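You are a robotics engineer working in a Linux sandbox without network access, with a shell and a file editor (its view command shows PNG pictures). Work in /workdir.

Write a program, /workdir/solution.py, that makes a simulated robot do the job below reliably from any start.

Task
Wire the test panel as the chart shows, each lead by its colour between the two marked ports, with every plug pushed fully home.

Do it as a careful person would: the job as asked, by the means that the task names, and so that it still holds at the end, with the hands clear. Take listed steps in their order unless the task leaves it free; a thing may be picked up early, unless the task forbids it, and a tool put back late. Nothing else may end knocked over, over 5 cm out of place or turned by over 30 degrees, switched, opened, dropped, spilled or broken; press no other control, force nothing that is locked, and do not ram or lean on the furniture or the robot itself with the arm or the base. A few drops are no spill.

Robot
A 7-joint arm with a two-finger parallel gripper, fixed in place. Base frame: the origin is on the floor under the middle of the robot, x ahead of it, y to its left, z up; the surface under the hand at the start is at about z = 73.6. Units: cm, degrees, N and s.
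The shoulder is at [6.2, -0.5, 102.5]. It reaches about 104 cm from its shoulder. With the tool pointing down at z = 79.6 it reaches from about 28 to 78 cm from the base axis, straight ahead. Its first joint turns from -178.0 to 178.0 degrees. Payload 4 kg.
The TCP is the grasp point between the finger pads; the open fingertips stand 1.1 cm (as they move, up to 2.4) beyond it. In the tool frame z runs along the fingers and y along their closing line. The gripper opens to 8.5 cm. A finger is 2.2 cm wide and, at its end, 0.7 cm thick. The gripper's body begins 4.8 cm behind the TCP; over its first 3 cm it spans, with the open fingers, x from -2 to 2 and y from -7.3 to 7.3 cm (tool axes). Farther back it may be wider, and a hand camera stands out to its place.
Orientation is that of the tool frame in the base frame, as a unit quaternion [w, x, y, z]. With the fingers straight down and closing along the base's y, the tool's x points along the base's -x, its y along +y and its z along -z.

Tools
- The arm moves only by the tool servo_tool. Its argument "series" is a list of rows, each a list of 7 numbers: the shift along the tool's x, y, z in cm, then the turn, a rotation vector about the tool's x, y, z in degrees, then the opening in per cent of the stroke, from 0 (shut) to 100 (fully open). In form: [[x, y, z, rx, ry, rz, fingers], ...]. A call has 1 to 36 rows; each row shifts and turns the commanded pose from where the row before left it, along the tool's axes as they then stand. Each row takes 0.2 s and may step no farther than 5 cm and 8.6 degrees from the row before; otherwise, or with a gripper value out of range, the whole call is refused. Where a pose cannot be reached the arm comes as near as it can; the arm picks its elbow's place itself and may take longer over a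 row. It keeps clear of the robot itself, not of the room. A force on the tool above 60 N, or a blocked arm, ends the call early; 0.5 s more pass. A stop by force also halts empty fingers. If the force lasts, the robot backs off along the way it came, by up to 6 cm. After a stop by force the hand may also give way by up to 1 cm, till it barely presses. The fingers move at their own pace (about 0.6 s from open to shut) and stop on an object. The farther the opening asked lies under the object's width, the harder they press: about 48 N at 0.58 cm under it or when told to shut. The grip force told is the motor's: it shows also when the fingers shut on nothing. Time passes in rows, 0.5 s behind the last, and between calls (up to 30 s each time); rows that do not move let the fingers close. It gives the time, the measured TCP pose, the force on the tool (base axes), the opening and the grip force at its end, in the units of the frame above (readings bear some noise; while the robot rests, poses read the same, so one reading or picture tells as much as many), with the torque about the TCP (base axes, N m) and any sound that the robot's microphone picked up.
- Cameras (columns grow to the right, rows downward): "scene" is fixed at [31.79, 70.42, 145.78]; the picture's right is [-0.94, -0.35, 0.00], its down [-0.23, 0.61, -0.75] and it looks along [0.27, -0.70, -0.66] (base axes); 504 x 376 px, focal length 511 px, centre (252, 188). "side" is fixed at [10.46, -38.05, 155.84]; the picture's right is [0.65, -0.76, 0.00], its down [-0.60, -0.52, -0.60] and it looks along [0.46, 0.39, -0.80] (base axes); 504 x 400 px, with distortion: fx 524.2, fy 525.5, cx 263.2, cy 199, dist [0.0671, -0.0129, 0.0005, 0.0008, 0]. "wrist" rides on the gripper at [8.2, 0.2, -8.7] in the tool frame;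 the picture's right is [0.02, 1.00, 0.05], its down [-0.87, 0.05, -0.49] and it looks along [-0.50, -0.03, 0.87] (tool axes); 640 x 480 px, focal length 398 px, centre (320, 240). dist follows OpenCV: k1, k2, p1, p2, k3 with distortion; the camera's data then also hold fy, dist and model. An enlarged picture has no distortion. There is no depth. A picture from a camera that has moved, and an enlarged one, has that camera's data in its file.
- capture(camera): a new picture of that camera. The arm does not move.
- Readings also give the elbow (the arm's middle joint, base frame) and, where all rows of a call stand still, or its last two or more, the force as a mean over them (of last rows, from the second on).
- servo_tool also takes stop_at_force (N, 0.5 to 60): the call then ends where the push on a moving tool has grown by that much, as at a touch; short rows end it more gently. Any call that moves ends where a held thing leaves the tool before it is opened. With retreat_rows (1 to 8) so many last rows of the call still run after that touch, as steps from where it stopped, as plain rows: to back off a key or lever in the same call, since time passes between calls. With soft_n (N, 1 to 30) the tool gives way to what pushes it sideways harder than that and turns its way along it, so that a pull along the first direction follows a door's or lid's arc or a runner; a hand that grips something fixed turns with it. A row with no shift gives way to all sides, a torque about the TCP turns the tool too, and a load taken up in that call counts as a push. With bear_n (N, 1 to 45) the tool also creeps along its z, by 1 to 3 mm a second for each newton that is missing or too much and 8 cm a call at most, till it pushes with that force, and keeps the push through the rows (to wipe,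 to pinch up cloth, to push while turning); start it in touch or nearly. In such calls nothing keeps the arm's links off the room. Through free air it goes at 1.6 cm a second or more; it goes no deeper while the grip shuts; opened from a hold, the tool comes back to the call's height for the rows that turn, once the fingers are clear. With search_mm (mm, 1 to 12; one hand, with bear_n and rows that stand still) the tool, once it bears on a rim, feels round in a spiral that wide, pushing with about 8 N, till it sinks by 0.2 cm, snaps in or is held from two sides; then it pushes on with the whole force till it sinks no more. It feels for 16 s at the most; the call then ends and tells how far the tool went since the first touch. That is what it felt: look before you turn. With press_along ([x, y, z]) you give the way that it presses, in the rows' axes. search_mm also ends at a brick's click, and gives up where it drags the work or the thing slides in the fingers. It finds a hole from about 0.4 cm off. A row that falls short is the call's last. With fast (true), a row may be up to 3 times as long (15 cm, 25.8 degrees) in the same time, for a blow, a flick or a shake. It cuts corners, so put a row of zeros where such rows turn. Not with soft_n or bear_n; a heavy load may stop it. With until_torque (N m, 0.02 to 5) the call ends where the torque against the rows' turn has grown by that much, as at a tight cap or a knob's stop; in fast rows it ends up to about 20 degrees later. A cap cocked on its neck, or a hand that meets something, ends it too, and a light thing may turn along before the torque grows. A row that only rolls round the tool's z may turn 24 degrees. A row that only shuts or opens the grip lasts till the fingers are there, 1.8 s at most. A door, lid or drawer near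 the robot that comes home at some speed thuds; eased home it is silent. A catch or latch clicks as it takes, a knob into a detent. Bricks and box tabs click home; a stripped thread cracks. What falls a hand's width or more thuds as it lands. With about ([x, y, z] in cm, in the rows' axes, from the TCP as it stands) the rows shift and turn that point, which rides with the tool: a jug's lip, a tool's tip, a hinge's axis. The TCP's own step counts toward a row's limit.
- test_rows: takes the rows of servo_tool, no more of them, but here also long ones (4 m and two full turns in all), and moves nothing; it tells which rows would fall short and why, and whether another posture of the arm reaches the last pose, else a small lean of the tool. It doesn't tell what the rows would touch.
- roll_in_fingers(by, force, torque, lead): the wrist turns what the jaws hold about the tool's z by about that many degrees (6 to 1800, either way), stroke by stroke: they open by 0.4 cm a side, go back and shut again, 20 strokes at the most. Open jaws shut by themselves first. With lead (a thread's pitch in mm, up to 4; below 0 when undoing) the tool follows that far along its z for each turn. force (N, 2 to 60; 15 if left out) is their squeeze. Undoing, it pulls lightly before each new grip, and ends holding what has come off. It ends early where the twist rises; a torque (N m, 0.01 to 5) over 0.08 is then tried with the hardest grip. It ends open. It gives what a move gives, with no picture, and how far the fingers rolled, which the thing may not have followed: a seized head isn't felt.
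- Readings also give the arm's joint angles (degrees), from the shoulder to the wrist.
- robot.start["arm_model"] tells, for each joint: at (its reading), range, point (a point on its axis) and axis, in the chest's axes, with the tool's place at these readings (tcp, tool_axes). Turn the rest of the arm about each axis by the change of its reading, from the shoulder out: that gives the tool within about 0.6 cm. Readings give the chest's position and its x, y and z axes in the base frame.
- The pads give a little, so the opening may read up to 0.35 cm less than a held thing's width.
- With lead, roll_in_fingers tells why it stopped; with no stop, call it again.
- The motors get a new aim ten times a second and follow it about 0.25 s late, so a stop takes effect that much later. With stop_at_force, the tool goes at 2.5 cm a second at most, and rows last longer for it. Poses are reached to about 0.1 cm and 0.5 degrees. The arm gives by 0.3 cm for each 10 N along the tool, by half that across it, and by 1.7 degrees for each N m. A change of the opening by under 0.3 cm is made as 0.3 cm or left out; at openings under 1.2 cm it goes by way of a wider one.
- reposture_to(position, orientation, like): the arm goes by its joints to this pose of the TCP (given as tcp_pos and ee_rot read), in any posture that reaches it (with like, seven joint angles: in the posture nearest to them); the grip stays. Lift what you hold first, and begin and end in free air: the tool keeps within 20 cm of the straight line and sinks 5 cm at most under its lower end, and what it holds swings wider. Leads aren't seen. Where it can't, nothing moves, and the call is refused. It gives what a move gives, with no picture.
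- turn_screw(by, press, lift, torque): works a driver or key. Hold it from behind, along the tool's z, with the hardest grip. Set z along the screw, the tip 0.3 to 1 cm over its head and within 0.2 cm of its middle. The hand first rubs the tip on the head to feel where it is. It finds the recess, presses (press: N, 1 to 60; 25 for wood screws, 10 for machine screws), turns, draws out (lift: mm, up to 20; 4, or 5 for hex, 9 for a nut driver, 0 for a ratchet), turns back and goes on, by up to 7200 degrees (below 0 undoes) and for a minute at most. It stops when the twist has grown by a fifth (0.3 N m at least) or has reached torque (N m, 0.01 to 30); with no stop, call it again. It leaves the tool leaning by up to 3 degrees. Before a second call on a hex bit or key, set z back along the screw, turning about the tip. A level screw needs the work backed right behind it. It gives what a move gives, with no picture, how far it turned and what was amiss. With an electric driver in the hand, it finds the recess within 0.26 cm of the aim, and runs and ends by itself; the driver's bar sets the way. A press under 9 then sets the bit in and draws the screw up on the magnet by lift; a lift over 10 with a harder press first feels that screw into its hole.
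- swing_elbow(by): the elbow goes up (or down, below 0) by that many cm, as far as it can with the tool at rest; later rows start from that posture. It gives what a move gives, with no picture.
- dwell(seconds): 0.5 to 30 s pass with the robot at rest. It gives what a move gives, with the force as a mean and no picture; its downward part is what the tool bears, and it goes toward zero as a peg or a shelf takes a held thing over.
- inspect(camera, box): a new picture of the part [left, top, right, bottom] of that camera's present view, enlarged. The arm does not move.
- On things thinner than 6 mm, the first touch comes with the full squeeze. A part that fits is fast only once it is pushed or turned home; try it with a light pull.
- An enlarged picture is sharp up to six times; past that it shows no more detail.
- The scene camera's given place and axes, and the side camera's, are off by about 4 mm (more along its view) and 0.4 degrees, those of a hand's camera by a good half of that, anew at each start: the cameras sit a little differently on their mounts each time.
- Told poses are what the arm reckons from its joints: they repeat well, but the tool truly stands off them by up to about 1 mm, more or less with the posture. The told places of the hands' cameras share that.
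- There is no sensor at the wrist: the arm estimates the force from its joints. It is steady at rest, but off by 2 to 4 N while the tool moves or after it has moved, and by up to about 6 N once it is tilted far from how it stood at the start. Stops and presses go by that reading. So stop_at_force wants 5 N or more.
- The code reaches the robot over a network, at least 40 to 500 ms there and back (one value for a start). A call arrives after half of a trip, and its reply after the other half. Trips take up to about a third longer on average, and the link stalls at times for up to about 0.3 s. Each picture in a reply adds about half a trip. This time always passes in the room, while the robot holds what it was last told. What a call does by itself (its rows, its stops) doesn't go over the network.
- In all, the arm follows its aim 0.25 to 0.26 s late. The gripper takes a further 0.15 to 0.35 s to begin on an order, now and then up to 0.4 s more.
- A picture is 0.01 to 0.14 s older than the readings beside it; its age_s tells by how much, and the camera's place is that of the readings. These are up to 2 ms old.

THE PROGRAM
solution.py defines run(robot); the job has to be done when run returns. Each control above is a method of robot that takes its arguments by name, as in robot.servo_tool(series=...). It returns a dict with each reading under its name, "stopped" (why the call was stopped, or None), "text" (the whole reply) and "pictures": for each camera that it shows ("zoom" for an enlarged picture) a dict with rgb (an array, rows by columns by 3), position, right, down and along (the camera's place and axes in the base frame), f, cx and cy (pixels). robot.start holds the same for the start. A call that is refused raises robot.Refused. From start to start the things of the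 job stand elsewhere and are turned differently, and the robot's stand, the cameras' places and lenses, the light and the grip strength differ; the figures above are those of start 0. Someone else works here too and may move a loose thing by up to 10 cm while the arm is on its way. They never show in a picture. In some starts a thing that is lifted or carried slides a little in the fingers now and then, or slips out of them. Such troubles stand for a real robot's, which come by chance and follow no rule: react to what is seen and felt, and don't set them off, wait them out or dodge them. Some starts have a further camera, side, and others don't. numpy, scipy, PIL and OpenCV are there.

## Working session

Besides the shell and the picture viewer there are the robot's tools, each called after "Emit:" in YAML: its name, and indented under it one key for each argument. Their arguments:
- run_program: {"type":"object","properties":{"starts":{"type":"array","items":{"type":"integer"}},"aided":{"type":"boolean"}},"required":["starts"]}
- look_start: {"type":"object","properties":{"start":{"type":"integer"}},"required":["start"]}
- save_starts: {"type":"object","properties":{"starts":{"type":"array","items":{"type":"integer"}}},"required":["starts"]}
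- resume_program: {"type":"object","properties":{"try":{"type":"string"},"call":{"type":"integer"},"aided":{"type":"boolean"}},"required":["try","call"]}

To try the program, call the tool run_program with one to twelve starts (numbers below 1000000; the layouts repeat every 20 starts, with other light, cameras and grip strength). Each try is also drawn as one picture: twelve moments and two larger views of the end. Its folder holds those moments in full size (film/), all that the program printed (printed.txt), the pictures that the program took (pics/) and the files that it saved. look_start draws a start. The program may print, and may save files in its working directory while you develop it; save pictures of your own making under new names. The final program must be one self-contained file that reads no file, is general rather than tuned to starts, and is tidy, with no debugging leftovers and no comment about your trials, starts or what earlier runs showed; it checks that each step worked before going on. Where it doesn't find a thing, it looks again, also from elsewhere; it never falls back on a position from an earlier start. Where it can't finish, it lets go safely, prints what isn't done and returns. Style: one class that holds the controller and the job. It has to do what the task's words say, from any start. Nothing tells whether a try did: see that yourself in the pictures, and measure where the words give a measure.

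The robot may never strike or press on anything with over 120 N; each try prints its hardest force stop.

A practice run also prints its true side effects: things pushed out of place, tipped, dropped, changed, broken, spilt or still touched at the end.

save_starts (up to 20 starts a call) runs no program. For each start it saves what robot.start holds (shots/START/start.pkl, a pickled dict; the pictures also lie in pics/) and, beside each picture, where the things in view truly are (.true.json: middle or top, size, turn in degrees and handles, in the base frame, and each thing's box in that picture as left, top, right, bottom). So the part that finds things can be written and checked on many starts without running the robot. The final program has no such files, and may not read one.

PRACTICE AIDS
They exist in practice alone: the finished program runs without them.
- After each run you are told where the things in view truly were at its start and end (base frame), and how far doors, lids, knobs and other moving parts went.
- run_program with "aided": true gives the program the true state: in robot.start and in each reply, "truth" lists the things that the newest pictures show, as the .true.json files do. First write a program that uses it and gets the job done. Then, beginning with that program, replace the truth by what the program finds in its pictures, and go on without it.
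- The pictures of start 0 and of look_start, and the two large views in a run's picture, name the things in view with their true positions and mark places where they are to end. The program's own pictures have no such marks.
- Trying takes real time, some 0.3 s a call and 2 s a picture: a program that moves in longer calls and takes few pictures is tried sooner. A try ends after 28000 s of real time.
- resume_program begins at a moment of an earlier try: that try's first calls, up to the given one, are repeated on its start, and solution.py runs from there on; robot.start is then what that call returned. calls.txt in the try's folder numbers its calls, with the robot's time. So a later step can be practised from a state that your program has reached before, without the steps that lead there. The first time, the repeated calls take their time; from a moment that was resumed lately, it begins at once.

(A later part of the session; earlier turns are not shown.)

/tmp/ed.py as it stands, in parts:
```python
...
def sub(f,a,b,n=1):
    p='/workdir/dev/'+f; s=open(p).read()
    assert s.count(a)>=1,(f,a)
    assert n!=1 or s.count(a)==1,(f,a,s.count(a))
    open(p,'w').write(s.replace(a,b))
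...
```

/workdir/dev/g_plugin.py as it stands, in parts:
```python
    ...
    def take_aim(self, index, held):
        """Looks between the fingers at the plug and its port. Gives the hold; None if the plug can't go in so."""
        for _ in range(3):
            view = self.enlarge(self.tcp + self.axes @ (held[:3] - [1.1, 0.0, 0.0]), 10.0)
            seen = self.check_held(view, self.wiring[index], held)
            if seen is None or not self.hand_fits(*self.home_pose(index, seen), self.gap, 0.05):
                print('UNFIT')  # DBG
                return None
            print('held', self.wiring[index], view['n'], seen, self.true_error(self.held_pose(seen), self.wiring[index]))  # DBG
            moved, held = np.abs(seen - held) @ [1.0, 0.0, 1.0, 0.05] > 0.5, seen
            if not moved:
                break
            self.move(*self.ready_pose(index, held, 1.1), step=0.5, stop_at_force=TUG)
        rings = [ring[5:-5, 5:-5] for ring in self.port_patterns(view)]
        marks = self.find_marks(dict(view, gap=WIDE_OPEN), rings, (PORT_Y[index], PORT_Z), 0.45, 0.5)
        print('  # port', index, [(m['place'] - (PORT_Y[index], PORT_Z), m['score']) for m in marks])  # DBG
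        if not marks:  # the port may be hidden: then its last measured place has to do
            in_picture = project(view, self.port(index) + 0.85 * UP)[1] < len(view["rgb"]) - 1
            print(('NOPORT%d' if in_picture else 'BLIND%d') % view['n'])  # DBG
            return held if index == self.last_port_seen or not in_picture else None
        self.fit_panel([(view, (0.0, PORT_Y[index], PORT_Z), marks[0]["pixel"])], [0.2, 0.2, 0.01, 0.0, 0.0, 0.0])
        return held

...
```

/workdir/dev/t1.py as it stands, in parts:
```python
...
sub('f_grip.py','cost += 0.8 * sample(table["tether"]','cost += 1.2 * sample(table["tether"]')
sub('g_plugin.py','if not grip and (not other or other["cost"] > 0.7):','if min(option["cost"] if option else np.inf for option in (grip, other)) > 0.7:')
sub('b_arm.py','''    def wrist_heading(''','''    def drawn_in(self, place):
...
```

```bash
cd /workdir && cat dev/c_panel.py; cat dev/dbg.py dev/full.py dev/side.py; cat br3
```

```text
    # ------------------------------------------------------------------ the panel

    def from_panel(self, points):
        return self.origin + self.scale * np.asarray(points, float) @ turn("z", self.heading).T

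    def to_panel(self, points):
        return (points - self.origin) @ turn("z", self.heading) / self.scale

    def port(self, index):
        return self.from_panel([0.0, PORT_Y[index], PORT_Z])

    @staticmethod
    def box_colours(logs):
        """How much each pixel looks like each of the coloured boxes, from its colour against a neutral one."""
        chroma = logs[..., [0, 2]] - logs[..., 1:2]
        strength = np.linalg.norm(chroma, axis=-1) + 1e-6
        return {name: ramp(strength, 0.15, 0.28) * ramp(chroma @ np.float32(hue) / strength, 0.85, 0.95)
                for name, hue in BOX_HUES.items()}

    def spot_panel(self, views):
        """Sets the panel's rough place from its coloured boxes; gives how well they match, up to 1."""
        points, owners = [], []
        for name, (right, left, top) in BOXES.items():
            for y in np.linspace(right + 1.2, left - 1.2, 5 if name == "teal" else 3):
                points += [(0.0, y, 2.7), (0.0, y, top - 1.0), (3.0, y, top), (8.5, y, top), (-4.0, y, 0.0)]
                owners += [name] * 4 + [None]
        points += [(x, y, z) for x, z in ((0.0, 4.0), (4.0, 7.0)) for y in (14.0, 19.0, -34.0)]
        owners += [None] * 6
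        weights = np.array([[1.0 if owner == name else -0.7 for name in BOXES] for owner in owners], np.float32)
        points = np.array(points) * self.scale
        maps = [self.box_colours(log_colour(view["rgb"], 1.0)) for view in views]
        maps = [cv2.GaussianBlur(np.dstack(list(colours.values())), (0, 0), 2.0) for colours in maps]

        def best_of(xs, ys, headings):
            origins = np.array([(x, y, self.origin[2]) for x in xs for y in ys if 40 < np.hypot(x, y) < 95])
            scores = np.zeros((len(headings), len(origins)))
            for row, heading in enumerate(headings):
                placed = origins[:, None] + points @ turn("z", heading).T
                for view, colours in zip(views, maps):
                    scores[row] += (sample(colours, project(view, placed)) * weights).sum((1, 2))
            row, column = np.unravel_index(scores.argmax(), scores.shape)
            return origins[column], float(headings[row]), scores.max() / (weights > 0).sum()

        origin, heading, _ = best_of(np.arange(-10, 95, 2.5), np.arange(-90, 90, 2.5), np.arange(-100, 101, 8))
        near = np.arange(-3.0, 3.1, 0.5)
        self.origin, self.heading, match = best_of(origin[0] + near, origin[1] + near, heading + 2.5 * near)
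        return match

    def face_picture(self, view, middle, half):
        """A part of the panel's front as seen square on; what is hidden is not a number."""
        ys, zs = (centre + FACE_CELL * np.arange(-count, count + 1) for centre, count in zip(middle, half))
        y, z = np.meshgrid(ys, zs)
        shade = np.where(self.clear_of_fingers(view), view["rgb"][..., :2].mean(-1), np.nan).astype(np.float32)
        return sample(shade, project(view, self.from_panel(np.dstack([0 * y, y, z]))), np.nan)

    def find_marks(self, view, patterns, middle, slack, floor):
        """Where the patterns show on the panel's front, within the slack of the middle; best first."""
        rows, columns = (size // 2 for size in patterns[0].shape)
        play = np.round(np.divide(slack, FACE_CELL) * np.ones(2)).astype(int)
        shade = self.face_picture(view, middle, play + [columns, rows])
        hidden = ndimage.maximum_filter(np.isnan(shade), patterns[0].shape)[rows:-rows, columns:-columns]
        scores = [cv2.matchTemplate(np.nan_to_num(shade), pattern, cv2.TM_CCOEFF_NORMED) for pattern in patterns]
        score = np.where(hidden, -1.0, np.max(scores, axis=0))
        marks = []
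        for row, column in peaks(score, floor, 21):
            if 0 < row < score.shape[0] - 1 and 0 < column < score.shape[1] - 1:
                lines = np.array([score[row, column - 1:column + 2], score[row - 1:row + 2, column]])
                if lines.min() > 0:
                    fine = 0.5 * (lines[:, 0] - lines[:, 2]) / (lines @ [1.0, -2.0, 1.0] - 1e-9)
                    place = middle + FACE_CELL * ([column, row] - play + fine)
                    marks.append({"place": place, "pixel": project(view, self.from_panel([0.0, *place])),
                                  "score": score[row, column]})
        return marks

    def port_patterns(self, view, size=1.0):
        """A port's hole and rings, for both sizes of hole and for dark and light paint."""
        radius = np.hypot(*np.mgrid[-19:20, -19:20]) * FACE_CELL / size
        blur = max(0.8, 0.7 * np.linalg.norm(self.origin - view["eye"]) / view["f"] / FACE_CELL)
        rings = [np.select([radius < hole, radius < hole + 0.07, radius < 0.44, radius < 0.64],
                           [0.0, 1.6, paint, 1.0], paint) for hole, paint in ((0.21, 0.35), (0.31, 0.25), (0.21, 1.1))]
        return [cv2.GaussianBlur(ring.astype(np.float32), (0, 0), blur) for ring in rings]

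    def middle_ports(self, view):
        """Sightings of the row of four evenly spaced ports, for a panel that is known only roughly."""
        rings = [ring for size in (0.8, 0.9, 1.0, 1.1, 1.2, 1.3) for ring in self.port_patterns(view, size)]
        marks = self.find_marks(view, rings, (0.0, PORT_Z), (16.0, 6.0), 0.55)[:20]
        best, best_score = [], 0.0
        for row in itertools.combinations(sorted(marks, key=lambda mark: -mark["place"][0]), 4):
            steps = -np.diff([mark["place"] for mark in row], axis=0)
            score = sum(mark["score"] for mark in row)
            if np.ptp(steps, axis=0).max() < 0.4 and np.abs(steps - [4.8, 0.0]).max() < 1.4 and score > best_score:
                best, best_score = row, score
        return [(view, (0.0, y, PORT_Z), mark["pixel"]) for y, mark in zip(PORT_Y[2:], best)]

    def sight_marks(self, view, slack):
        """Sightings of the empty ports and of the labels: the view, the place on the panel and the pixel."""
        rings = self.port_patterns(view)
        sought = [(rings, y, PORT_Z) for index, y in enumerate(PORT_Y) if index not in self.plugged and slack < 1.5]
        sought += [([label], PORT_Y[index], LABEL_Z) for index, label in self.labels.items()]
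        return [(view, (0.0, y, z), mark["pixel"]) for patterns, y, z in sought
                for mark in self.find_marks(view, patterns, (y, z), slack, 0.7)[:1]]

    def fit_panel(self, sightings, spread):
        """Fits the panel's origin, heading and scale and the camera's mounting; gives the typical miss in cm."""
        first = np.r_[self.origin, self.heading, self.scale, self.mount_error]
        spread = np.r_[spread[:5], [spread[5]] * 6] + 1e-4

        def errors(values):
            self.origin, self.heading, self.scale, self.mount_error = values[:3], values[3], values[4], values[5:]
            misses = []
            for view, mark, pixel in sightings:
                point = self.from_panel(mark)
                misses.append((project(self.corrected(view, self.mount_error), point) - pixel)
                              * np.linalg.norm(point - view["eye"]) / view["f"])
            return np.r_[np.ravel(misses) / 0.04, (values - first) / spread]

        fit = least_squares(errors, first, loss="soft_l1", x_scale=spread)
        return 0.04 * np.percentile(np.abs(errors(fit.x)[:-len(first)]), 75)

    def survey_panel(self, standoff):
        """Finds the ports from several sides, which also calibrates the hand camera, and notes their labels."""
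        self.labels = {}
        middle = self.from_panel([0.0, 0.0, PORT_Z])
        views = [self.look_at(middle, (self.heading + swing, 0.0, 25.0), standoff) for swing in (-15.0, 25.0)]
        sightings = [sighting for view in views for sighting in self.middle_ports(view)]
        if len(sightings) < 8 or self.fit_panel(sightings, [5.0, 5.0, 2.0, 10.0, 0.1, 0.0]) > 0.3:
            return False
        for y, swing, roll, pitch, distance in ((17, 20, 0, 28, 26), (0, 75, -35, 0, 24), (-4, 10, 0, 0, 21),
                                                (0, -50, 25, 0, 24), (-17, -5, 0, 28, 26), (0, 10, 0, 35, 26)):
            target = self.from_panel([0.0, y, PORT_Z])
            views.append(self.look_at(target, (self.heading + swing, roll, pitch), distance))
        for slack in (1.0, 0.4):
            sightings = [sighting for view in views for sighting in self.sight_marks(view, slack)]
            miss = self.fit_panel(sightings, [5.0, 5.0, 2.0, 10.0, 0.1, 0.3])
            views = [self.corrected(view, self.mount_error) for view in views]
        inward = turn("z", self.heading)[:, 0]
        for index, y in enumerate(PORT_Y):
            lines = [self.port(index) - view["eye"] for view in views]
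            for best in np.argsort([-(line @ inward) / (line @ line) for line in lines]):
                label = self.face_picture(views[best], (y, LABEL_Z), (50, 18))
                if not np.isnan(label).any():
                    self.labels[index] = label
                    break
        print('survey', len(sightings), miss, self.origin, self.heading, self.scale, self.mount_error)  # DBG
        return miss < 0.12 and len({mark for _, mark, _ in sightings}) >= 6

    def find_panel(self):
        views = [self.make_view(picture, False) for name, picture in self.robot.start["pictures"].items()
                 if name != "wrist"]
        match = self.spot_panel([self.lens, *views])
        self.take_posture()
        for standoff in (30.0, 38.0, 27.0, 34.0):
            if match > 0.5 and self.survey_panel(standoff):
                return True
            self.origin[2], self.scale, self.mount_error = TABLE_Z, 1.0, np.zeros(6)
            match = self.search_panel()
        return False

    def search_panel(self):
        """Looks round for the panel's coloured boxes."""
        views, azimuth = [], bearing(self.lens["tcp"])
        for heading in (azimuth + 45.0, azimuth + 10.0, azimuth - 25.0):
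            self.travel(turn("z", heading) @ [55.0, 0.0, self.origin[2] + 34.0], (heading, 0.0, 12.0))
            views.append(self.look())
        views.append(self.make_view(self.robot.capture(camera="scene")["pictures"]["scene"], False))
        return self.spot_panel(views)

    def track_panel(self, view):
        """Follows the panel, which stands loose, by its ports and labels. False if it is not about where it was."""
        before = self.origin, self.heading
        for slacks in ((0.5,), (3.5, 0.5)):
            for slack in slacks:
                sightings = self.sight_marks(view, slack)
                found = len(sightings) >= 2 and self.fit_panel(sightings, [1.0, 1.0, 0.03, 2.0, 0.0, 0.0]) < 0.1
                if not found:
                    break
            print('track', slacks, len(sightings), found, self.origin - before[0], self.heading - before[1])  # DBG
            if found:
                return True
            self.origin, self.heading = before
        return False

    def find_panel_again(self):
        print('AGAIN')  # DBG
        for attempt in range(3):
            if attempt:
                self.search_panel()
            middle = self.from_panel([0.0, 0.0, PORT_Z])
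            if all(self.track_panel(self.look_at(middle, (self.heading + swing, 0.0, 25.0), distance))
                   for swing, distance in ((0.0, 36.0), (15.0, 28.0))):
                return True
        return False

    # ------------------------------------------------------------------ the chart

    def chart_boxes(self, view):
        """The pixels of the teal, green and orange boxes as they are drawn in a row on the chart."""
        logs, light = log_colour(view["rgb"], 1.0), view["rgb"].min(-1)
        paper = np.median(logs[light >= np.percentile(light, 92)], axis=0)
        choices = []
        for likeness in self.box_colours(logs - paper).values():
            mask = cv2.morphologyEx(np.uint8(likeness > 0.3), cv2.MORPH_CLOSE, disc(view["f"] / 80))
            blobs, count = ndimage.label(ndimage.binary_opening(ndimage.binary_fill_holes(mask), disc(view["f"] / 55)))
            cut_off = np.r_[blobs[0], blobs[-1]]
            choices.append([np.argwhere(blobs == label) for label in range(1, count + 1) if label not in cut_off])
        for boxes in itertools.product(*choices):
            teal, green, orange = (box.mean(0) for box in boxes)
            span = teal[1] - orange[1]
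            if (np.linalg.norm(0.36 * teal + 0.64 * orange - green) < 0.08 * span
                    and all(0.08 < len(box) / span ** 2 < 0.6 for box in boxes)):
                return boxes
        return None

    def chart_colours(self, view):
        """The colours of the lines that leave the chart's row of boxes, from left to right."""
        rgb = view["rgb"].astype(np.float32)
        boxes = self.chart_boxes(view)
        if not boxes:
            return []
        rows, columns = np.concatenate([box[np.unique(box[:, 1], return_index=True)[1][8:-8]] for box in boxes]).T
        slope, row = least_squares(lambda line: np.polyval(line, columns) - rows, [0.0, np.median(rows)],
                                   loss="soft_l1").x
        middle = boxes[0][:, 1].mean()
        span = middle - boxes[2][:, 1].mean()
        # The hand camera sees the chart upside down.
        columns = np.arange(middle + 1.2 * span, middle - 1.14 * span, -0.5)
        pixels = np.column_stack([columns, slope * columns + row])
        strip = np.mean([sample(rgb, pixels - [0.0, share * span]) for share in (0.05, 0.06, 0.07)], axis=0)
        strip /= ndimage.median_filter(strip, (int(span), 1), mode="reflect") + 1.0
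        lines, _ = ndimage.label(ndimage.binary_closing(strip.min(1) < 0.87, np.ones(int(0.15 * span))))
        colours = []
        for (line,) in ndimage.find_objects(lines):
            third = (line.stop - line.start) // 3
            red, green, blue = strip[line.start + third:line.stop - third].mean(0)
            if third > 0.02 * span:
                colours.append("red" if red > 1.3 * green + 0.1 else "blue" if blue > 1.5 * red + 0.15
                               else "white" if green > 0.6 else "black")
        return colours[-len(PORT_Y):]

    def read_chart(self):
        for y, swing, distance in ((0, 0, 42), (-8, 0, 44), (8, 0, 44), (0, 12, 50), (0, -12, 50), (0, 0, 36)):
            view = self.look_at(self.from_panel([22.0, y, 15.5]), (self.heading + swing, 0.0, 40.0), distance)
            boxes = self.chart_boxes(view)
            if not boxes:
                continue
            teal, _, orange = (box.mean(0)[::-1] for box in boxes)
            colours = self.chart_colours(self.zoom(teal, 2.7 * np.linalg.norm(teal - orange)))
            print('chart', colours)  # DBG
            if sorted(colours) == sorted(2 * COLOURS):
                self.wiring = colours
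                return True
        return False


import pickle as _pk, time as _tm
np.set_printoptions(precision=3, suppress=True, linewidth=200, legacy='1.25')
_log=open('log.txt','w',buffering=1); _print=print
def print(*a): _print(*a,file=_log)
class Dbg(PanelWiring):
    nv = 0
    truth = None
    def read(self, reply):
        PanelWiring.read(self, reply); self.reply = reply
        extra = [l for l in reply['text'].split('\n') if not l.startswith(('clock','tcp_pos','ee_rot','contact_f','torque','finger_gap','grip_f','joint','elbow','chest'))]
        print('  . t%.1f' % reply['clock'], self.tcp, self.attitude.round(1), 'F', self.force, 'gap', self.gap, reply['grip_force'], 'J', self.joints.round().astype(int), (self.stopped or '')[:60], [e[:150] for e in extra if not e.startswith(('mean force','stopped in'))] or '')
    def make_view(self, picture, on_hand=True):
        v = PanelWiring.make_view(self, picture, on_hand); v['n'] = self.nv
        w = dict(v); w['png'] = cv2.imencode('.png', w.pop('rgb'))[1]
        w['state'] = {k: x for k, x in self.__dict__.items() if k in ('origin','heading','scale','mount_error','attitude','opening','plugged','wiring','table','finger_tip')}
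        w['truth'] = self.robot.truth
        _pk.dump(w, open('v%03d.pkl' % self.nv, 'wb')); print('  view', self.nv, 'call', self.robot.calls); self.nv += 1
        return v
    def held_pose(self, held):
        axis = self.axes @ [-np.cos(np.radians(held[3])), 0.0, -np.sin(np.radians(held[3]))]
        return np.r_[self.tcp + self.axes @ held[:3], bearing(axis), np.degrees(np.arcsin(axis[2]))]
    def true_error(self, pose, colour):
        L=[x for x in (self.robot.truth or []) if x['name']==colour+' patch plug']
        if not L: return None
        c=pose[:3]+plug_axis(pose)*(PIN_LENGTH[colour]-1)/2*self.scale
        x=min(L,key=lambda x:np.linalg.norm(c-x['centre']))
        return 'TRUE', np.r_[(c-x['centre'])@turn('z',pose[3]),(pose[3]-x['yaw'])%180-90,pose[4],x['tilt']-90].round(2)
class Tap:
    def __init__(s, r): s.r = r; s.start = r.start; s.Refused = r.Refused; s.truth = r.start.get('truth'); s.calls = 0
    def __getattr__(s, k):
        f = getattr(s.r, k)
        def g(**kw):
            s.calls += 1
            o = f(**kw)
            if o.get('truth') and o.get('pictures'): s.truth = o['truth']
            return o
        return g
def run(robot):
    t=_tm.time()
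    Dbg(Tap(robot)).run()
    print('real',_tm.time()-t)
class Side(Dbg):
    def wire_panel(self):
        Dbg.wire_panel(self)
        for i in (0, 7):
            v = self.look_at(self.port(i), (self.heading + 60.0 * np.sign(PORT_Y[i]), 0.0, 0.0), 22.0)
            print('SIDE'); self.measure_gap(i, v)
def run(robot):
    Side(Tap(robot)).run()
#!/bin/sh
# only the unusual events
for d in "$@"; do printf "%s r%s: " ${d#runs/} $(grep -c '=== round' $d/log.txt); ./br $d | grep -o "DROP [a-z]* [0-9]\|CAUGHT\|TUG\|FAIL [0-9.-]*\|DRAW\|AGAIN\|UNFIT\|NOHELD[0-9]*\|NOPORT[0-9]*\|NEAR\|OVER\|OOR\|BLOCK\|HEARD:[a-z]*\|T!\|P([^)]*NO)\|max1[3-9]\|max[2-9][0-9]\|gap[0-9]=0\.[0-9]*/\(0\.[4-9]\|1\)[0-9.]*\|SLID[0-9]* \[[^]]*[0-9][0-9]\.[0-9 ]*\]\|G([1-9][^)]*)\|T([^)]*[1-9]\.[^)]*)\|END [^]]*\]\|Not done.*" | sed 's/END \[0, 1, 2, 3, 4, 5, 6, 7\]/END8/' | tr '\n' ' '; echo; done
```

```bash
cd /workdir && cat > /tmp/e.py <<'EOF'
from ed import *
sub('g_plugin.py', '''            return held if index == self.last_port_seen or not in_picture else None''', '''            return held if abs(held[3]) < 15.0 and (index == self.last_port_seen or not in_picture) else None''')
EOF
cat dev/ed.py; ./py /tmp/e.py; grep -n "last_port_seen" dev/*_*.py; ./mk full
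```

```text
import re,sys
def sub(f,a,b,n=1):
    p='/workdir/dev/'+f; s=open(p).read()
    assert s.count(a)>=1,(f,a)
    assert n!=1 or s.count(a)==1,(f,a,s.count(a))
    open(p,'w').write(s.replace(a,b))
def method(f,name,new):
    p='/workdir/dev/'+f; s=open(p).read()
    m=re.search(r'^    def '+name+r'\(.*?(?=^    def |^    @|^    # ---|\Z)',s,re.S|re.M)
    assert m,name
    tail='\n' if m.end()<len(s) else ''
    open(p,'w').write(s[:m.start()]+(new.strip('\n')+'\n'+tail if new.strip() else '')+s[m.end():])
dev/a_head.py:148:        self.last_port_seen = None
dev/g_plugin.py:124:            return held if abs(held[3]) < 15.0 and (index == self.last_port_seen or not in_picture) else None
dev/g_plugin.py:214:        self.last_port_seen = index
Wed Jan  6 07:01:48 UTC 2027
```

Emit:
run_program:
  starts: [199,179,157,219,239,217,215,210,214,208,203,206]

```text
start 199: the program ran to its end; ended at 1291 s after 488 calls; force stops 0; side effects: none; picture: runs/033_start199/film.png
truly, at the start (base frame, cm): black patch lead middle [53.3, -7.3, 73.6]; black patch plug middle [51.6, 6.3, 73.9], turned 177.0 degrees; black patch plug middle [55.6, 6.2, 73.9], turned 177.0 degrees; white patch lead middle [53.8, -19.5, 74.0]; white patch plug middle [49.7, -10.9, 73.9], turned -167.0 degrees; white patch plug middle [53.9, -10.1, 73.9], turned -170.0 degrees; red patch lead middle [54.0, 14.3, 73.6]; red patch plug middle [45.2, 13.6, 73.9], turned -104.0 degrees; red patch plug middle [44.6, 16.7, 74.0], turned -103.0 degrees; blue patch lead middle [38.1, -12.7, 73.6]; blue patch plug middle [35.6, -2.7, 73.9], turned -130.0 degrees; blue patch plug middle [33.0, -0.2, 73.9], turned -106.0 degrees; test panel middle [72.1, 11.0, 77.4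], turned -97.0 degrees
truly, at the end (base frame, cm): black patch lead middle [59.6, 19.2, 74.6]; black patch plug middle [65.7, 13.9, 77.0], turned -103.0 degrees; black patch plug middle [68.4, 35.3, 77.1], turned 84.0 degrees; white patch lead middle [63.4, 27.3, 76.1]; white patch plug middle [66.5, 18.2, 77.1], turned 78.0 degrees; white patch plug middle [67.6, 26.8, 77.1], turned 81.0 degrees; red patch lead middle [59.7, 0.9, 76.2]; red patch plug middle [64.9, 5.2, 77.1], turned 82.0 degrees; red patch plug middle [63.9, -3.4, 77.1], turned 83.0 degrees; blue patch lead middle [56.7, 2.2, 75.0]; blue patch plug middle [62.8, -11.8, 77.1], turned 82.0 degrees; blue patch plug middle [65.4, 9.6, 77.1], turned 80.0 degrees; test panel middle [72.2, 10.9, 77.4], turned -97.0 degrees

start 179: the program ran to its end; ended at 1025 s after 412 calls; force stops 0; side effects: none; picture: runs/033_start179/film.png
truly, at the start (base frame, cm): black patch lead middle [53.3, -7.3, 73.6]; black patch plug middle [51.6, 6.3, 73.9], turned 177.0 degrees; black patch plug middle [55.6, 6.2, 73.9], turned 177.0 degrees; white patch lead middle [53.8, -19.5, 74.0]; white patch plug middle [49.7, -10.9, 73.9], turned -167.0 degrees; white patch plug middle [53.9, -10.1, 73.9], turned -170.0 degrees; red patch lead middle [54.0, 14.3, 73.6]; red patch plug middle [45.2, 13.6, 73.9], turned -103.0 degrees; red patch plug middle [44.5, 16.7, 74.0], turned -103.0 degrees; blue patch lead middle [38.1, -12.7, 73.6]; blue patch plug middle [35.7, -2.7, 73.9], turned -130.0 degrees; blue patch plug middle [33.0, -0.1, 73.9], turned -106.0 degrees; test panel middle [72.1, 11.0, 77.4], turned -97.0 degrees
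truly, at the end (base frame, cm): black patch lead middle [58.3, 25.2, 75.1]; black patch plug middle [65.8, 13.9, 77.0], turned -99.0 degrees; black patch plug middle [68.4, 35.3, 77.1], turned -97.0 degrees; white patch lead middle [59.0, 23.6, 75.4]; white patch plug middle [66.5, 18.2, 77.1], turned 82.0 degrees; white patch plug middle [67.6, 26.8, 77.1], turned 83.0 degrees; red patch lead middle [57.3, 0.9, 76.3]; red patch plug middle [64.9, 5.2, 77.1], turned 83.0 degrees; red patch plug middle [63.9, -3.4, 77.1], turned 83.0 degrees; blue patch lead middle [57.0, -2.7, 74.7]; blue patch plug middle [62.8, -11.8, 77.1], turned 82.0 degrees; blue patch plug middle [65.5, 9.5, 77.1], turned 79.0 degrees; test panel middle [72.3, 10.9, 77.4], turned -97.0 degrees

start 157: the program ran to its end; ended at 928 s after 379 calls; force stops 0; side effects: none; picture: runs/033_start157/film.png
truly, at the start (base frame, cm): black patch lead middle [56.3, -0.9, 73.6]; black patch plug middle [53.7, 12.6, 73.9], turned -179.0 degrees; black patch plug middle [57.7, 12.7, 73.9], turned -179.0 degrees; white patch lead middle [49.4, -12.0, 73.9]; white patch plug middle [52.8, -2.7, 73.9], turned 149.0 degrees; white patch plug middle [55.5, -5.3, 73.9], turned 147.0 degrees; red patch lead middle [55.1, 16.8, 73.8]; red patch plug middle [46.8, 18.7, 74.0], turned -114.0 degrees; red patch plug middle [45.6, 17.3, 73.9], turned -97.0 degrees; blue patch lead middle [43.6, -4.5, 73.6]; blue patch plug middle [40.6, 6.6, 73.9], turned -127.0 degrees; blue patch plug middle [40.9, 9.6, 73.9], turned -164.0 degrees
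truly, at the end (base frame, cm): black patch lead middle [60.2, 32.3, 74.6]; black patch plug middle [71.8, 45.4, 77.1], turned 83.0 degrees; black patch plug middle [69.2, 23.8, 77.1], turned 83.0 degrees; white patch lead middle [62.3, 34.3, 75.9]; white patch plug middle [69.9, 28.2, 77.1], turned 82.0 degrees; white patch plug middle [71.0, 36.8, 77.1], turned 83.0 degrees; red patch lead middle [61.5, 10.8, 75.2]; red patch plug middle [67.3, 6.3, 77.1], turned -97.0 degrees; red patch plug middle [68.3, 15.0, 77.1], turned -97.0 degrees; blue patch lead middle [55.3, 9.9, 74.6]; blue patch plug middle [68.8, 19.4, 77.1], turned 82.0 degrees; blue patch plug middle [66.2, -2.2, 77.1], turned 83.0 degrees; test panel middle [75.7, 20.8, 77.4], turned -97.0 degrees

start 219: the program ran to its end; ended at 1032 s after 438 calls; force stops 0; side effects: none; picture: runs/033_start219/film.png
truly, at the start (base frame, cm): black patch lead middle [53.3, -7.3, 73.6]; black patch plug middle [51.6, 6.3, 73.9], turned 177.0 degrees; black patch plug middle [55.6, 6.1, 73.9], turned 177.0 degrees; white patch lead middle [53.8, -19.6, 74.0]; white patch plug middle [49.7, -10.9, 73.9], turned -166.0 degrees; white patch plug middle [53.9, -10.1, 73.9], turned -170.0 degrees; red patch lead middle [54.1, 14.2, 73.6]; red patch plug middle [45.5, 13.7, 73.9], turned -107.0 degrees; red patch plug middle [44.5, 16.7, 74.0], turned -104.0 degrees; blue patch lead middle [38.1, -12.8, 73.6]; blue patch plug middle [35.4, -3.1, 73.9], turned -125.0 degrees; blue patch plug middle [33.0, -0.2, 73.9], turned -106.0 degrees; test panel middle [72.1, 10.9, 77.4], turned -97.0 degrees
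truly, at the end (base frame, cm): black patch lead middle [58.5, 24.2, 76.3]; black patch plug middle [68.4, 35.3, 77.1], turned 83.0 degrees; black patch plug middle [65.8, 13.9, 77.1], turned -95.0 degrees; white patch lead middle [58.3, 23.2, 75.8]; white patch plug middle [66.5, 18.2, 77.1], turned 81.0 degrees; white patch plug middle [67.6, 26.8, 77.1], turned 83.0 degrees; red patch lead middle [58.5, 0.4, 75.0]; red patch plug middle [64.9, 5.2, 77.1], turned 83.0 degrees; red patch plug middle [63.8, -3.4, 77.1], turned 84.0 degrees; blue patch lead middle [57.4, -2.4, 75.1]; blue patch plug middle [65.4, 9.5, 77.1], turned 81.0 degrees; blue patch plug middle [62.8, -11.9, 77.1], turned 84.0 degrees; test panel middle [72.2, 10.9, 77.4], turned -97.0 degrees

start 239: the program ran to its end; ended at 969 s after 403 calls; force stops 0; side effects: none; picture: runs/033_start239/film.png
truly, at the start (base frame, cm): black patch lead middle [53.3, -7.3, 73.6]; black patch plug middle [51.6, 6.3, 73.9], turned 177.0 degrees; black patch plug middle [55.6, 6.2, 73.9], turned 177.0 degrees; white patch lead middle [53.8, -19.5, 74.0]; white patch plug middle [49.7, -10.9, 73.9], turned -166.0 degrees; white patch plug middle [53.9, -10.1, 73.9], turned -170.0 degrees; red patch lead middle [54.1, 14.1, 73.6]; red patch plug middle [45.6, 13.8, 73.9], turned -108.0 degrees; red patch plug middle [44.5, 16.7, 74.0], turned -104.0 degrees; blue patch lead middle [38.2, -12.8, 73.6]; blue patch plug middle [35.3, -3.4, 73.9], turned -120.0 degrees; blue patch plug middle [33.0, -0.2, 73.9], turned -105.0 degrees
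truly, at the end (base frame, cm): black patch lead middle [58.7, 29.7, 75.2]; black patch plug middle [65.7, 13.9, 77.0], turned -100.0 degrees; black patch plug middle [68.4, 35.3, 77.1], turned -96.0 degrees; white patch lead middle [59.0, 24.3, 75.6]; white patch plug middle [66.5, 18.2, 77.1], turned 82.0 degrees; white patch plug middle [67.5, 26.8, 77.1], turned -76.0 degrees; red patch lead middle [56.7, 1.3, 75.0]; red patch plug middle [64.9, 5.2, 77.1], turned 83.0 degrees; red patch plug middle [63.8, -3.4, 77.1], turned 83.0 degrees; blue patch lead middle [56.4, -2.7, 75.3]; blue patch plug middle [62.8, -11.9, 77.1], turned 89.0 degrees; blue patch plug middle [65.4, 9.5, 77.1], turned 82.0 degrees; test panel middle [72.2, 10.9, 77.4], turned -97.0 degrees

start 217: the program ran to its end; ended at 835 s after 348 calls; force stops 0; side effects: none; picture: runs/033_start217/film.png
truly, at the start (base frame, cm): black patch lead middle [56.3, -0.9, 73.6]; black patch plug middle [53.7, 12.6, 73.9], turned -179.0 degrees; black patch plug middle [57.7, 12.7, 73.9], turned -179.0 degrees; white patch lead middle [49.4, -12.0, 73.9]; white patch plug middle [52.7, -2.7, 73.9], turned 148.0 degrees; white patch plug middle [55.5, -5.3, 73.9], turned 147.0 degrees; red patch lead middle [55.1, 16.8, 73.8]; red patch plug middle [46.8, 18.7, 74.0], turned -114.0 degrees; red patch plug middle [45.6, 17.3, 73.9], turned -98.0 degrees; blue patch lead middle [43.6, -4.5, 73.6]; blue patch plug middle [40.6, 6.4, 73.9], turned -125.0 degrees; blue patch plug middle [40.9, 9.6, 73.9], turned -164.0 degrees
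truly, at the end (base frame, cm): black patch lead middle [58.3, 35.6, 74.7]; black patch plug middle [71.7, 45.5, 77.1], turned -96.0 degrees; black patch plug middle [69.1, 23.8, 77.1], turned 81.0 degrees; white patch lead middle [62.1, 33.0, 75.9]; white patch plug middle [69.8, 28.2, 77.1], turned 82.0 degrees; white patch plug middle [70.9, 36.9, 77.1], turned 83.0 degrees; red patch lead middle [60.2, 11.0, 75.1]; red patch plug middle [67.2, 6.4, 77.1], turned 83.0 degrees; red patch plug middle [68.2, 15.0, 77.1], turned 83.0 degrees; blue patch lead middle [59.7, 5.6, 75.2]; blue patch plug middle [66.2, -2.2, 77.1], turned 89.0 degrees; blue patch plug middle [68.8, 19.4, 77.1], turned 82.0 degrees; test panel middle [75.6, 20.8, 77.4], turned -97.0 degrees

start 215: the program ran to its end; ended at 982 s after 383 calls; force stops 0; side effects: none; picture: runs/033_start215/film.png
truly, at the start (base frame, cm): black patch lead middle [57.8, -11.1, 74.0]; black patch plug middle [58.8, -2.2, 74.3], turned 166.0 degrees; black patch plug middle [66.3, 2.6, 74.3], turned 140.0 degrees; white patch lead middle [61.2, -24.8, 74.5]; white patch plug middle [58.4, -15.6, 74.3], turned -164.0 degrees; white patch plug middle [62.6, -15.3, 74.3], turned -176.0 degrees; red patch lead middle [58.3, 8.3, 74.0]; red patch plug middle [48.8, 6.1, 74.2], turned -99.0 degrees; red patch plug middle [50.0, 15.0, 74.3], turned -125.0 degrees; blue patch lead middle [49.9, -14.7, 74.0]; blue patch plug middle [50.3, 0.1, 74.3], turned 151.0 degrees; blue patch plug middle [49.7, -4.5, 74.3], turned -32.0 degrees
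truly, at the end (base frame, cm): black patch lead middle [62.8, 15.3, 76.3]; black patch plug middle [70.1, 10.3, 77.7], turned 81.0 degrees; black patch plug middle [71.2, 33.4, 77.7], turned 57.0 degrees; white patch lead middle [64.4, 22.1, 76.1]; white patch plug middle [71.0, 24.2, 77.7], turned -93.0 degrees; white patch plug middle [70.6, 14.9, 77.7], turned 86.0 degrees; red patch lead middle [61.2, -3.8, 76.7]; red patch plug middle [69.5, -8.5, 77.7], turned -92.0 degrees; red patch plug middle [69.9, 0.8, 77.7], turned 87.0 degrees; blue patch lead middle [61.7, -3.1, 75.3]; blue patch plug middle [70.1, 5.5, 77.7], turned -78.0 degrees; blue patch plug middle [69.1, -17.7, 77.7], turned -93.0 degrees; test panel middle [77.3, 7.5, 78.0], turned -93.0 degrees

start 210: the program ran to its end; ended at 790 s after 337 calls; force stops 0; side effects: none; picture: runs/033_start210/film.png
truly, at the start (base frame, cm): black patch lead middle [52.6, -12.8, 74.3]; black patch plug middle [46.4, 0.0, 74.6], turned -165.0 degrees; black patch plug middle [56.6, 1.0, 74.6], turned 148.0 degrees; white patch lead middle [59.2, -15.5, 74.3]; white patch plug middle [58.5, -5.3, 74.6], turned 177.0 degrees; white patch plug middle [61.9, -6.9, 74.6], turned 165.0 degrees; red patch lead middle [59.5, 9.4, 74.3]; red patch plug middle [49.9, 8.4, 74.6], turned -97.0 degrees; red patch plug middle [50.3, 12.8, 74.7], turned -100.0 degrees; blue patch lead middle [36.8, -22.7, 74.2]; blue patch plug middle [39.4, -8.4, 74.6], turned 154.0 degrees; blue patch plug middle [42.8, -10.5, 74.6], turned 153.0 degrees
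truly, at the end (base frame, cm): black patch lead middle [61.6, 21.5, 75.4]; black patch plug middle [70.5, 8.8, 78.2], turned 83.0 degrees; black patch plug middle [72.7, 33.0, 78.2], turned 85.0 degrees; white patch lead middle [64.1, 20.2, 77.0]; white patch plug middle [72.1, 23.4, 78.2], turned -95.0 degrees; white patch plug middle [71.2, 13.6, 78.2], turned 84.0 degrees; red patch lead middle [64.0, -7.1, 75.9]; red patch plug middle [69.8, -1.1, 78.2], turned 85.0 degrees; red patch plug middle [68.9, -10.8, 78.2], turned 85.0 degrees; blue patch lead middle [59.7, -11.9, 76.1]; blue patch plug middle [68.0, -20.4, 78.2], turned 80.0 degrees; blue patch plug middle [70.2, 3.8, 78.2], turned 84.0 degrees; test panel middle [77.9, 5.6, 78.5], turned -95.0 degrees

start 214: the program ran to its end; ended at 779 s after 321 calls; force stops 0; side effects: none; picture: runs/033_start214/film.png
truly, at the start (base frame, cm): black patch lead middle [48.5, 4.1, 75.2]; black patch plug middle [46.4, 15.1, 75.6], turned -40.0 degrees; black patch plug middle [42.0, 15.9, 75.5], turned -161.0 degrees; white patch lead middle [56.2, 7.5, 75.6]; white patch plug middle [58.7, 16.9, 75.5], turned 154.0 degrees; white patch plug middle [62.3, 15.1, 75.5], turned 154.0 degrees; red patch lead middle [51.5, 23.4, 75.2]; red patch plug middle [42.1, 26.3, 75.5], turned -124.0 degrees; red patch plug middle [44.4, 29.8, 75.5], turned -125.0 degrees; blue patch lead middle [40.5, -2.9, 75.3]; blue patch plug middle [36.4, 5.4, 75.5], turned -59.0 degrees; blue patch plug middle [35.0, 11.0, 75.6], turned -58.0 degrees
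truly, at the end (base frame, cm): black patch lead middle [54.4, 43.5, 77.3]; black patch plug middle [65.6, 30.0, 79.1], turned -82.0 degrees; black patch plug middle [63.9, 54.4, 79.1], turned 94.0 degrees; white patch lead middle [57.0, 39.1, 77.5]; white patch plug middle [65.5, 35.0, 79.1], turned 93.0 degrees; white patch plug middle [64.9, 44.7, 79.1], turned 94.0 degrees; red patch lead middle [59.6, 13.5, 77.6]; red patch plug middle [66.6, 20.2, 79.1], turned 94.0 degrees; red patch plug middle [67.2, 10.4, 79.2], turned 94.0 degrees; blue patch lead middle [62.3, 8.1, 76.4]; blue patch plug middle [67.9, 0.8, 79.2], turned -92.0 degrees; blue patch plug middle [66.2, 25.1, 79.1], turned 91.0 degrees; test panel middle [73.5, 28.1, 79.5], turned -86.0 degrees

start 208: the program ran to its end; ended at 884 s after 353 calls; force stops 0; side effects: none; picture: runs/033_start208/film.png
truly, at the start (base frame, cm): black patch lead middle [56.6, -35.4, 73.5]; black patch plug middle [50.2, -22.8, 73.7], turned -42.0 degrees; black patch plug middle [62.1, -23.6, 73.7], turned -135.0 degrees; white patch lead middle [57.9, -15.1, 73.5]; white patch plug middle [53.0, -6.6, 73.7], turned -166.0 degrees; white patch plug middle [57.1, -5.6, 73.7], turned -167.0 degrees; red patch lead middle [59.9, 3.9, 73.4]; red patch plug middle [50.5, 2.6, 73.7], turned -94.0 degrees; red patch plug middle [50.7, 4.2, 73.7], turned -88.0 degrees; blue patch lead middle [41.7, -24.6, 73.4]; blue patch plug middle [43.2, -13.7, 73.7], turned 180.0 degrees; blue patch plug middle [43.2, -9.2, 73.7], turned -166.0 degrees
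truly, at the end (base frame, cm): black patch lead middle [64.3, 16.4, 74.4]; black patch plug middle [78.0, 27.8, 77.2], turned 78.0 degrees; black patch plug middle [73.6, 4.7, 77.2], turned 77.0 degrees; white patch lead middle [66.8, 14.8, 75.2]; white patch plug middle [76.4, 18.6, 77.2], turned 79.0 degrees; white patch plug middle [74.7, 9.3, 77.2], turned 79.0 degrees; red patch lead middle [63.6, -8.6, 75.2]; red patch plug middle [70.3, -14.0, 77.2], turned 79.0 degrees; red patch plug middle [72.0, -4.7, 77.2], turned 79.0 degrees; blue patch lead middle [61.5, -12.1, 75.8]; blue patch plug middle [68.5, -23.1, 77.3], turned 87.0 degrees; blue patch plug middle [72.9, 0.0, 77.2], turned 79.0 degrees; test panel middle [80.4, 1.0, 77.5], turned -101.0 degrees

start 203: the program ran to its end; ended at 810 s after 334 calls; force stops 0; side effects: none; picture: runs/033_start203/film.png
truly, at the start (base frame, cm): black patch lead middle [60.7, 10.2, 75.2]; black patch plug middle [53.4, 21.8, 75.6], turned -157.0 degrees; black patch plug middle [57.1, 23.4, 75.6], turned -157.0 degrees; white patch lead middle [56.6, 6.8, 76.1]; white patch plug middle [51.2, 15.8, 75.6], turned 172.0 degrees; white patch plug middle [63.1, 15.3, 75.6], turned 161.0 degrees; red patch lead middle [48.3, 29.9, 75.8]; red patch plug middle [41.0, 21.9, 75.6], turned -61.0 degrees; red patch plug middle [39.9, 30.0, 75.6], turned -38.0 degrees; blue patch lead middle [38.4, 3.8, 75.4]; blue patch plug middle [34.3, 17.1, 75.6], turned -163.0 degrees; blue patch plug middle [39.6, 17.0, 75.6], turned 171.0 degrees; test panel middle [69.0, 37.0, 79.1], turned -79.0 degrees
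truly, at the end (base frame, cm): black patch lead middle [49.3, 46.2, 76.7]; black patch plug middle [61.8, 37.9, 78.8], turned 98.0 degrees; black patch plug middle [57.5, 59.7, 78.8], turned 101.0 degrees; white patch lead middle [52.2, 44.4, 77.6]; white patch plug middle [61.2, 42.3, 78.8], turned 99.0 degrees; white patch plug middle [59.4, 51.1, 78.9], turned 101.0 degrees; red patch lead middle [57.4, 22.3, 77.1]; red patch plug middle [63.7, 29.0, 78.9], turned 101.0 degrees; red patch plug middle [65.4, 20.3, 78.9], turned -78.0 degrees; blue patch lead middle [58.8, 17.6, 76.6]; blue patch plug middle [67.1, 11.6, 78.8], turned 100.0 degrees; blue patch plug middle [62.9, 33.5, 78.8], turned 97.0 degrees; test panel middle [69.1, 37.0, 79.1], turned -79.0 degrees

start 206: the program ran to its end; ended at 838 s after 331 calls; force stops 0; side effects: none; picture: runs/033_start206/film.png
truly, at the start (base frame, cm): black patch lead middle [51.1, -15.3, 74.7]; black patch plug middle [55.1, -2.1, 74.9], turned 152.0 degrees; black patch plug middle [58.7, -3.9, 74.9], turned 153.0 degrees; white patch lead middle [45.7, -14.8, 74.8]; white patch plug middle [41.9, -5.5, 74.9], turned -174.0 degrees; white patch plug middle [49.4, -5.5, 74.9], turned 180.0 degrees; red patch lead middle [52.6, 2.4, 75.2]; red patch plug middle [42.8, 3.6, 74.9], turned -122.0 degrees; red patch plug middle [44.5, 5.7, 74.9], turned -101.0 degrees; blue patch lead middle [33.5, -25.1, 74.6]; blue patch plug middle [30.3, -12.4, 74.9], turned -179.0 degrees; blue patch plug middle [32.1, -10.7, 74.9], turned -162.0 degrees
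truly, at the end (base frame, cm): black patch lead middle [60.2, 20.7, 76.6]; black patch plug middle [70.8, 29.2, 78.3], turned -102.0 degrees; black patch plug middle [65.9, 6.7, 78.3], turned 43.0 degrees; white patch lead middle [59.5, 17.6, 76.3]; white patch plug middle [69.1, 20.2, 78.3], turned 77.0 degrees; white patch plug middle [67.1, 11.2, 78.3], turned 77.0 degrees; red patch lead middle [55.4, -6.2, 76.6]; red patch plug middle [62.1, -11.5, 78.3], turned 77.0 degrees; red patch plug middle [64.1, -2.5, 78.3], turned 78.0 degrees; blue patch lead middle [50.5, -7.3, 75.6]; blue patch plug middle [65.1, 2.1, 78.3], turned 77.0 degrees; blue patch plug middle [60.1, -20.4, 78.3], turned 77.0 degrees; test panel middle [72.4, 2.8, 78.6], turned -102.0 degrees
```

```bash
cd /workdir && ./br3 runs/033_*; ./py dev/clear.py runs/033_*; ./br2 runs/033_start199
```

```text
033_start157 r12: SLID22 [-0.6 -0.  -0.5 26.7] UNFIT FAIL 1.24 END8 
033_start179 r13: END8 
033_start199 r18: SLID22 [-0.  -0.  -0.6 28.1] UNFIT FAIL 1.21 G(1.3,3.6) G(1.5,3.6) G(1.5,0.2) CAUGHT CAUGHT TUG END8 
033_start203 r9: END8 
033_start206 r9: END8 
033_start208 r10: END8 
033_start210 r10: END8 
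033_start214 r9: END8 
033_start215 r13: END8 
033_start217 r11: END8 
033_start219 r15: NOPORT75 FAIL 1.2 END8 
033_start239 r12: SLID27 [  0.5   0.    0.1 -40.4] SLID28 [ 0.6  0.  -0.2 10.3] UNFIT FAIL 1.19 END8 
033_start157 p2:4N p1:5N p3:6N p0:4N p5:8N p6:8N p4:6N p7:7N
033_start179 p2:8N p1:8N p3:10N p0:6N -0.00 p4:7N p7:11N -0.03 p5:10N p6:10N
033_start199 p2:8N p1:10N p3:7N p0:7N p4:7N p7:8N -0.03 p5:9N p6:9N
033_start203 p2:8N p1:7N p3:8N p0:8N p4:8N p7:8N p5:9N p6:8N
033_start206 p2:9N p1:10N p3:7N p0:7N p5:8N p6:8N p4:8N p7:10N
033_start208 p2:7N p1:8N p5:8N p6:8N p3:8N p0:6N p4:8N p7:8N
033_start210 p2:6N p1:6N p5:11N p6:8N p3:6N p0:5N p4:7N p7:8N
033_start214 p2:6N p1:7N p5:8N p6:6N p3:6N p0:7N p4:7N p7:6N
033_start215 p2:8N p1:7N p3:7N p0:6N p4:8N p7:10N p5:9N p6:8N
033_start217 p2:3N p1:8N p3:4N p0:5N p5:5N p6:6N p4:7N p7:7N
033_start219 p2:7N p1:7N p3:8N p0:6N p5:8N p6:9N p4:8N p7:9N
033_start239 0.06 p2:8N p1:8N p5:6N p6:9N p3:6N p0:4N 0.01 p4:11N p7:10N
##### runs/033_start199
 survey 43 0.021 chart8
ok2 r1 c56 v19: s1 ex-white SLID22 [-0.  -0.  -0.6 28.1] UNFIT FAIL 1.21 None gap1=0.16/0.11
r2 c81 v24: s1 ex-white shift [-4.  3.] 2
ok1 ok3 r5 c163 v38: s1 ex-black G(0.5,-0.0) P(0 n5 max7) ok0
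r6 c198 v45: s4 ex-blue G(0.5,0.0) P(4 n6 max7) ok4
r7 c231 v51: s1 ex-blue shift [-2. -5.] 16 covered G(0.7,-0.0)
r8 c250 v55: s1 ex-blue shift [-6.  5.] 8 G(0.7,-0.0)
ok7 r10 c300 v64: s2 ex-red POSTURE shift [-5. 11.] 11 G(1.3,3.6)
r11 c315 v68: s2 ex-red shift [-4.  9.] 15 G(1.5,3.6)
r12 c329 v72: s2 ex-red shift [-6. -3.] 3 G(1.5,0.2)
r13 c349 v76: POSTURE s2 ex-red G(0.6,0.1) SLID79 [ 0.6 -0.  -0.  -3. ] P(5 n5 max9) ok5
r14 c382 v82: s1 ex-red shift [ 2. -6.] 3
r15 c399 v85: s1 ex-red shift [-5.  4.] 3 G(0.5,0.0) CAUGHT CAUGHT TUG
r16 c419 v88: s1 ex-red shift [-3.  4.] 3 G(0.7,-0.0)
r17 c436 v91: s1 ex-red G(0.5,0.0) P(6 n8 max9) ok6
ALLOK
```

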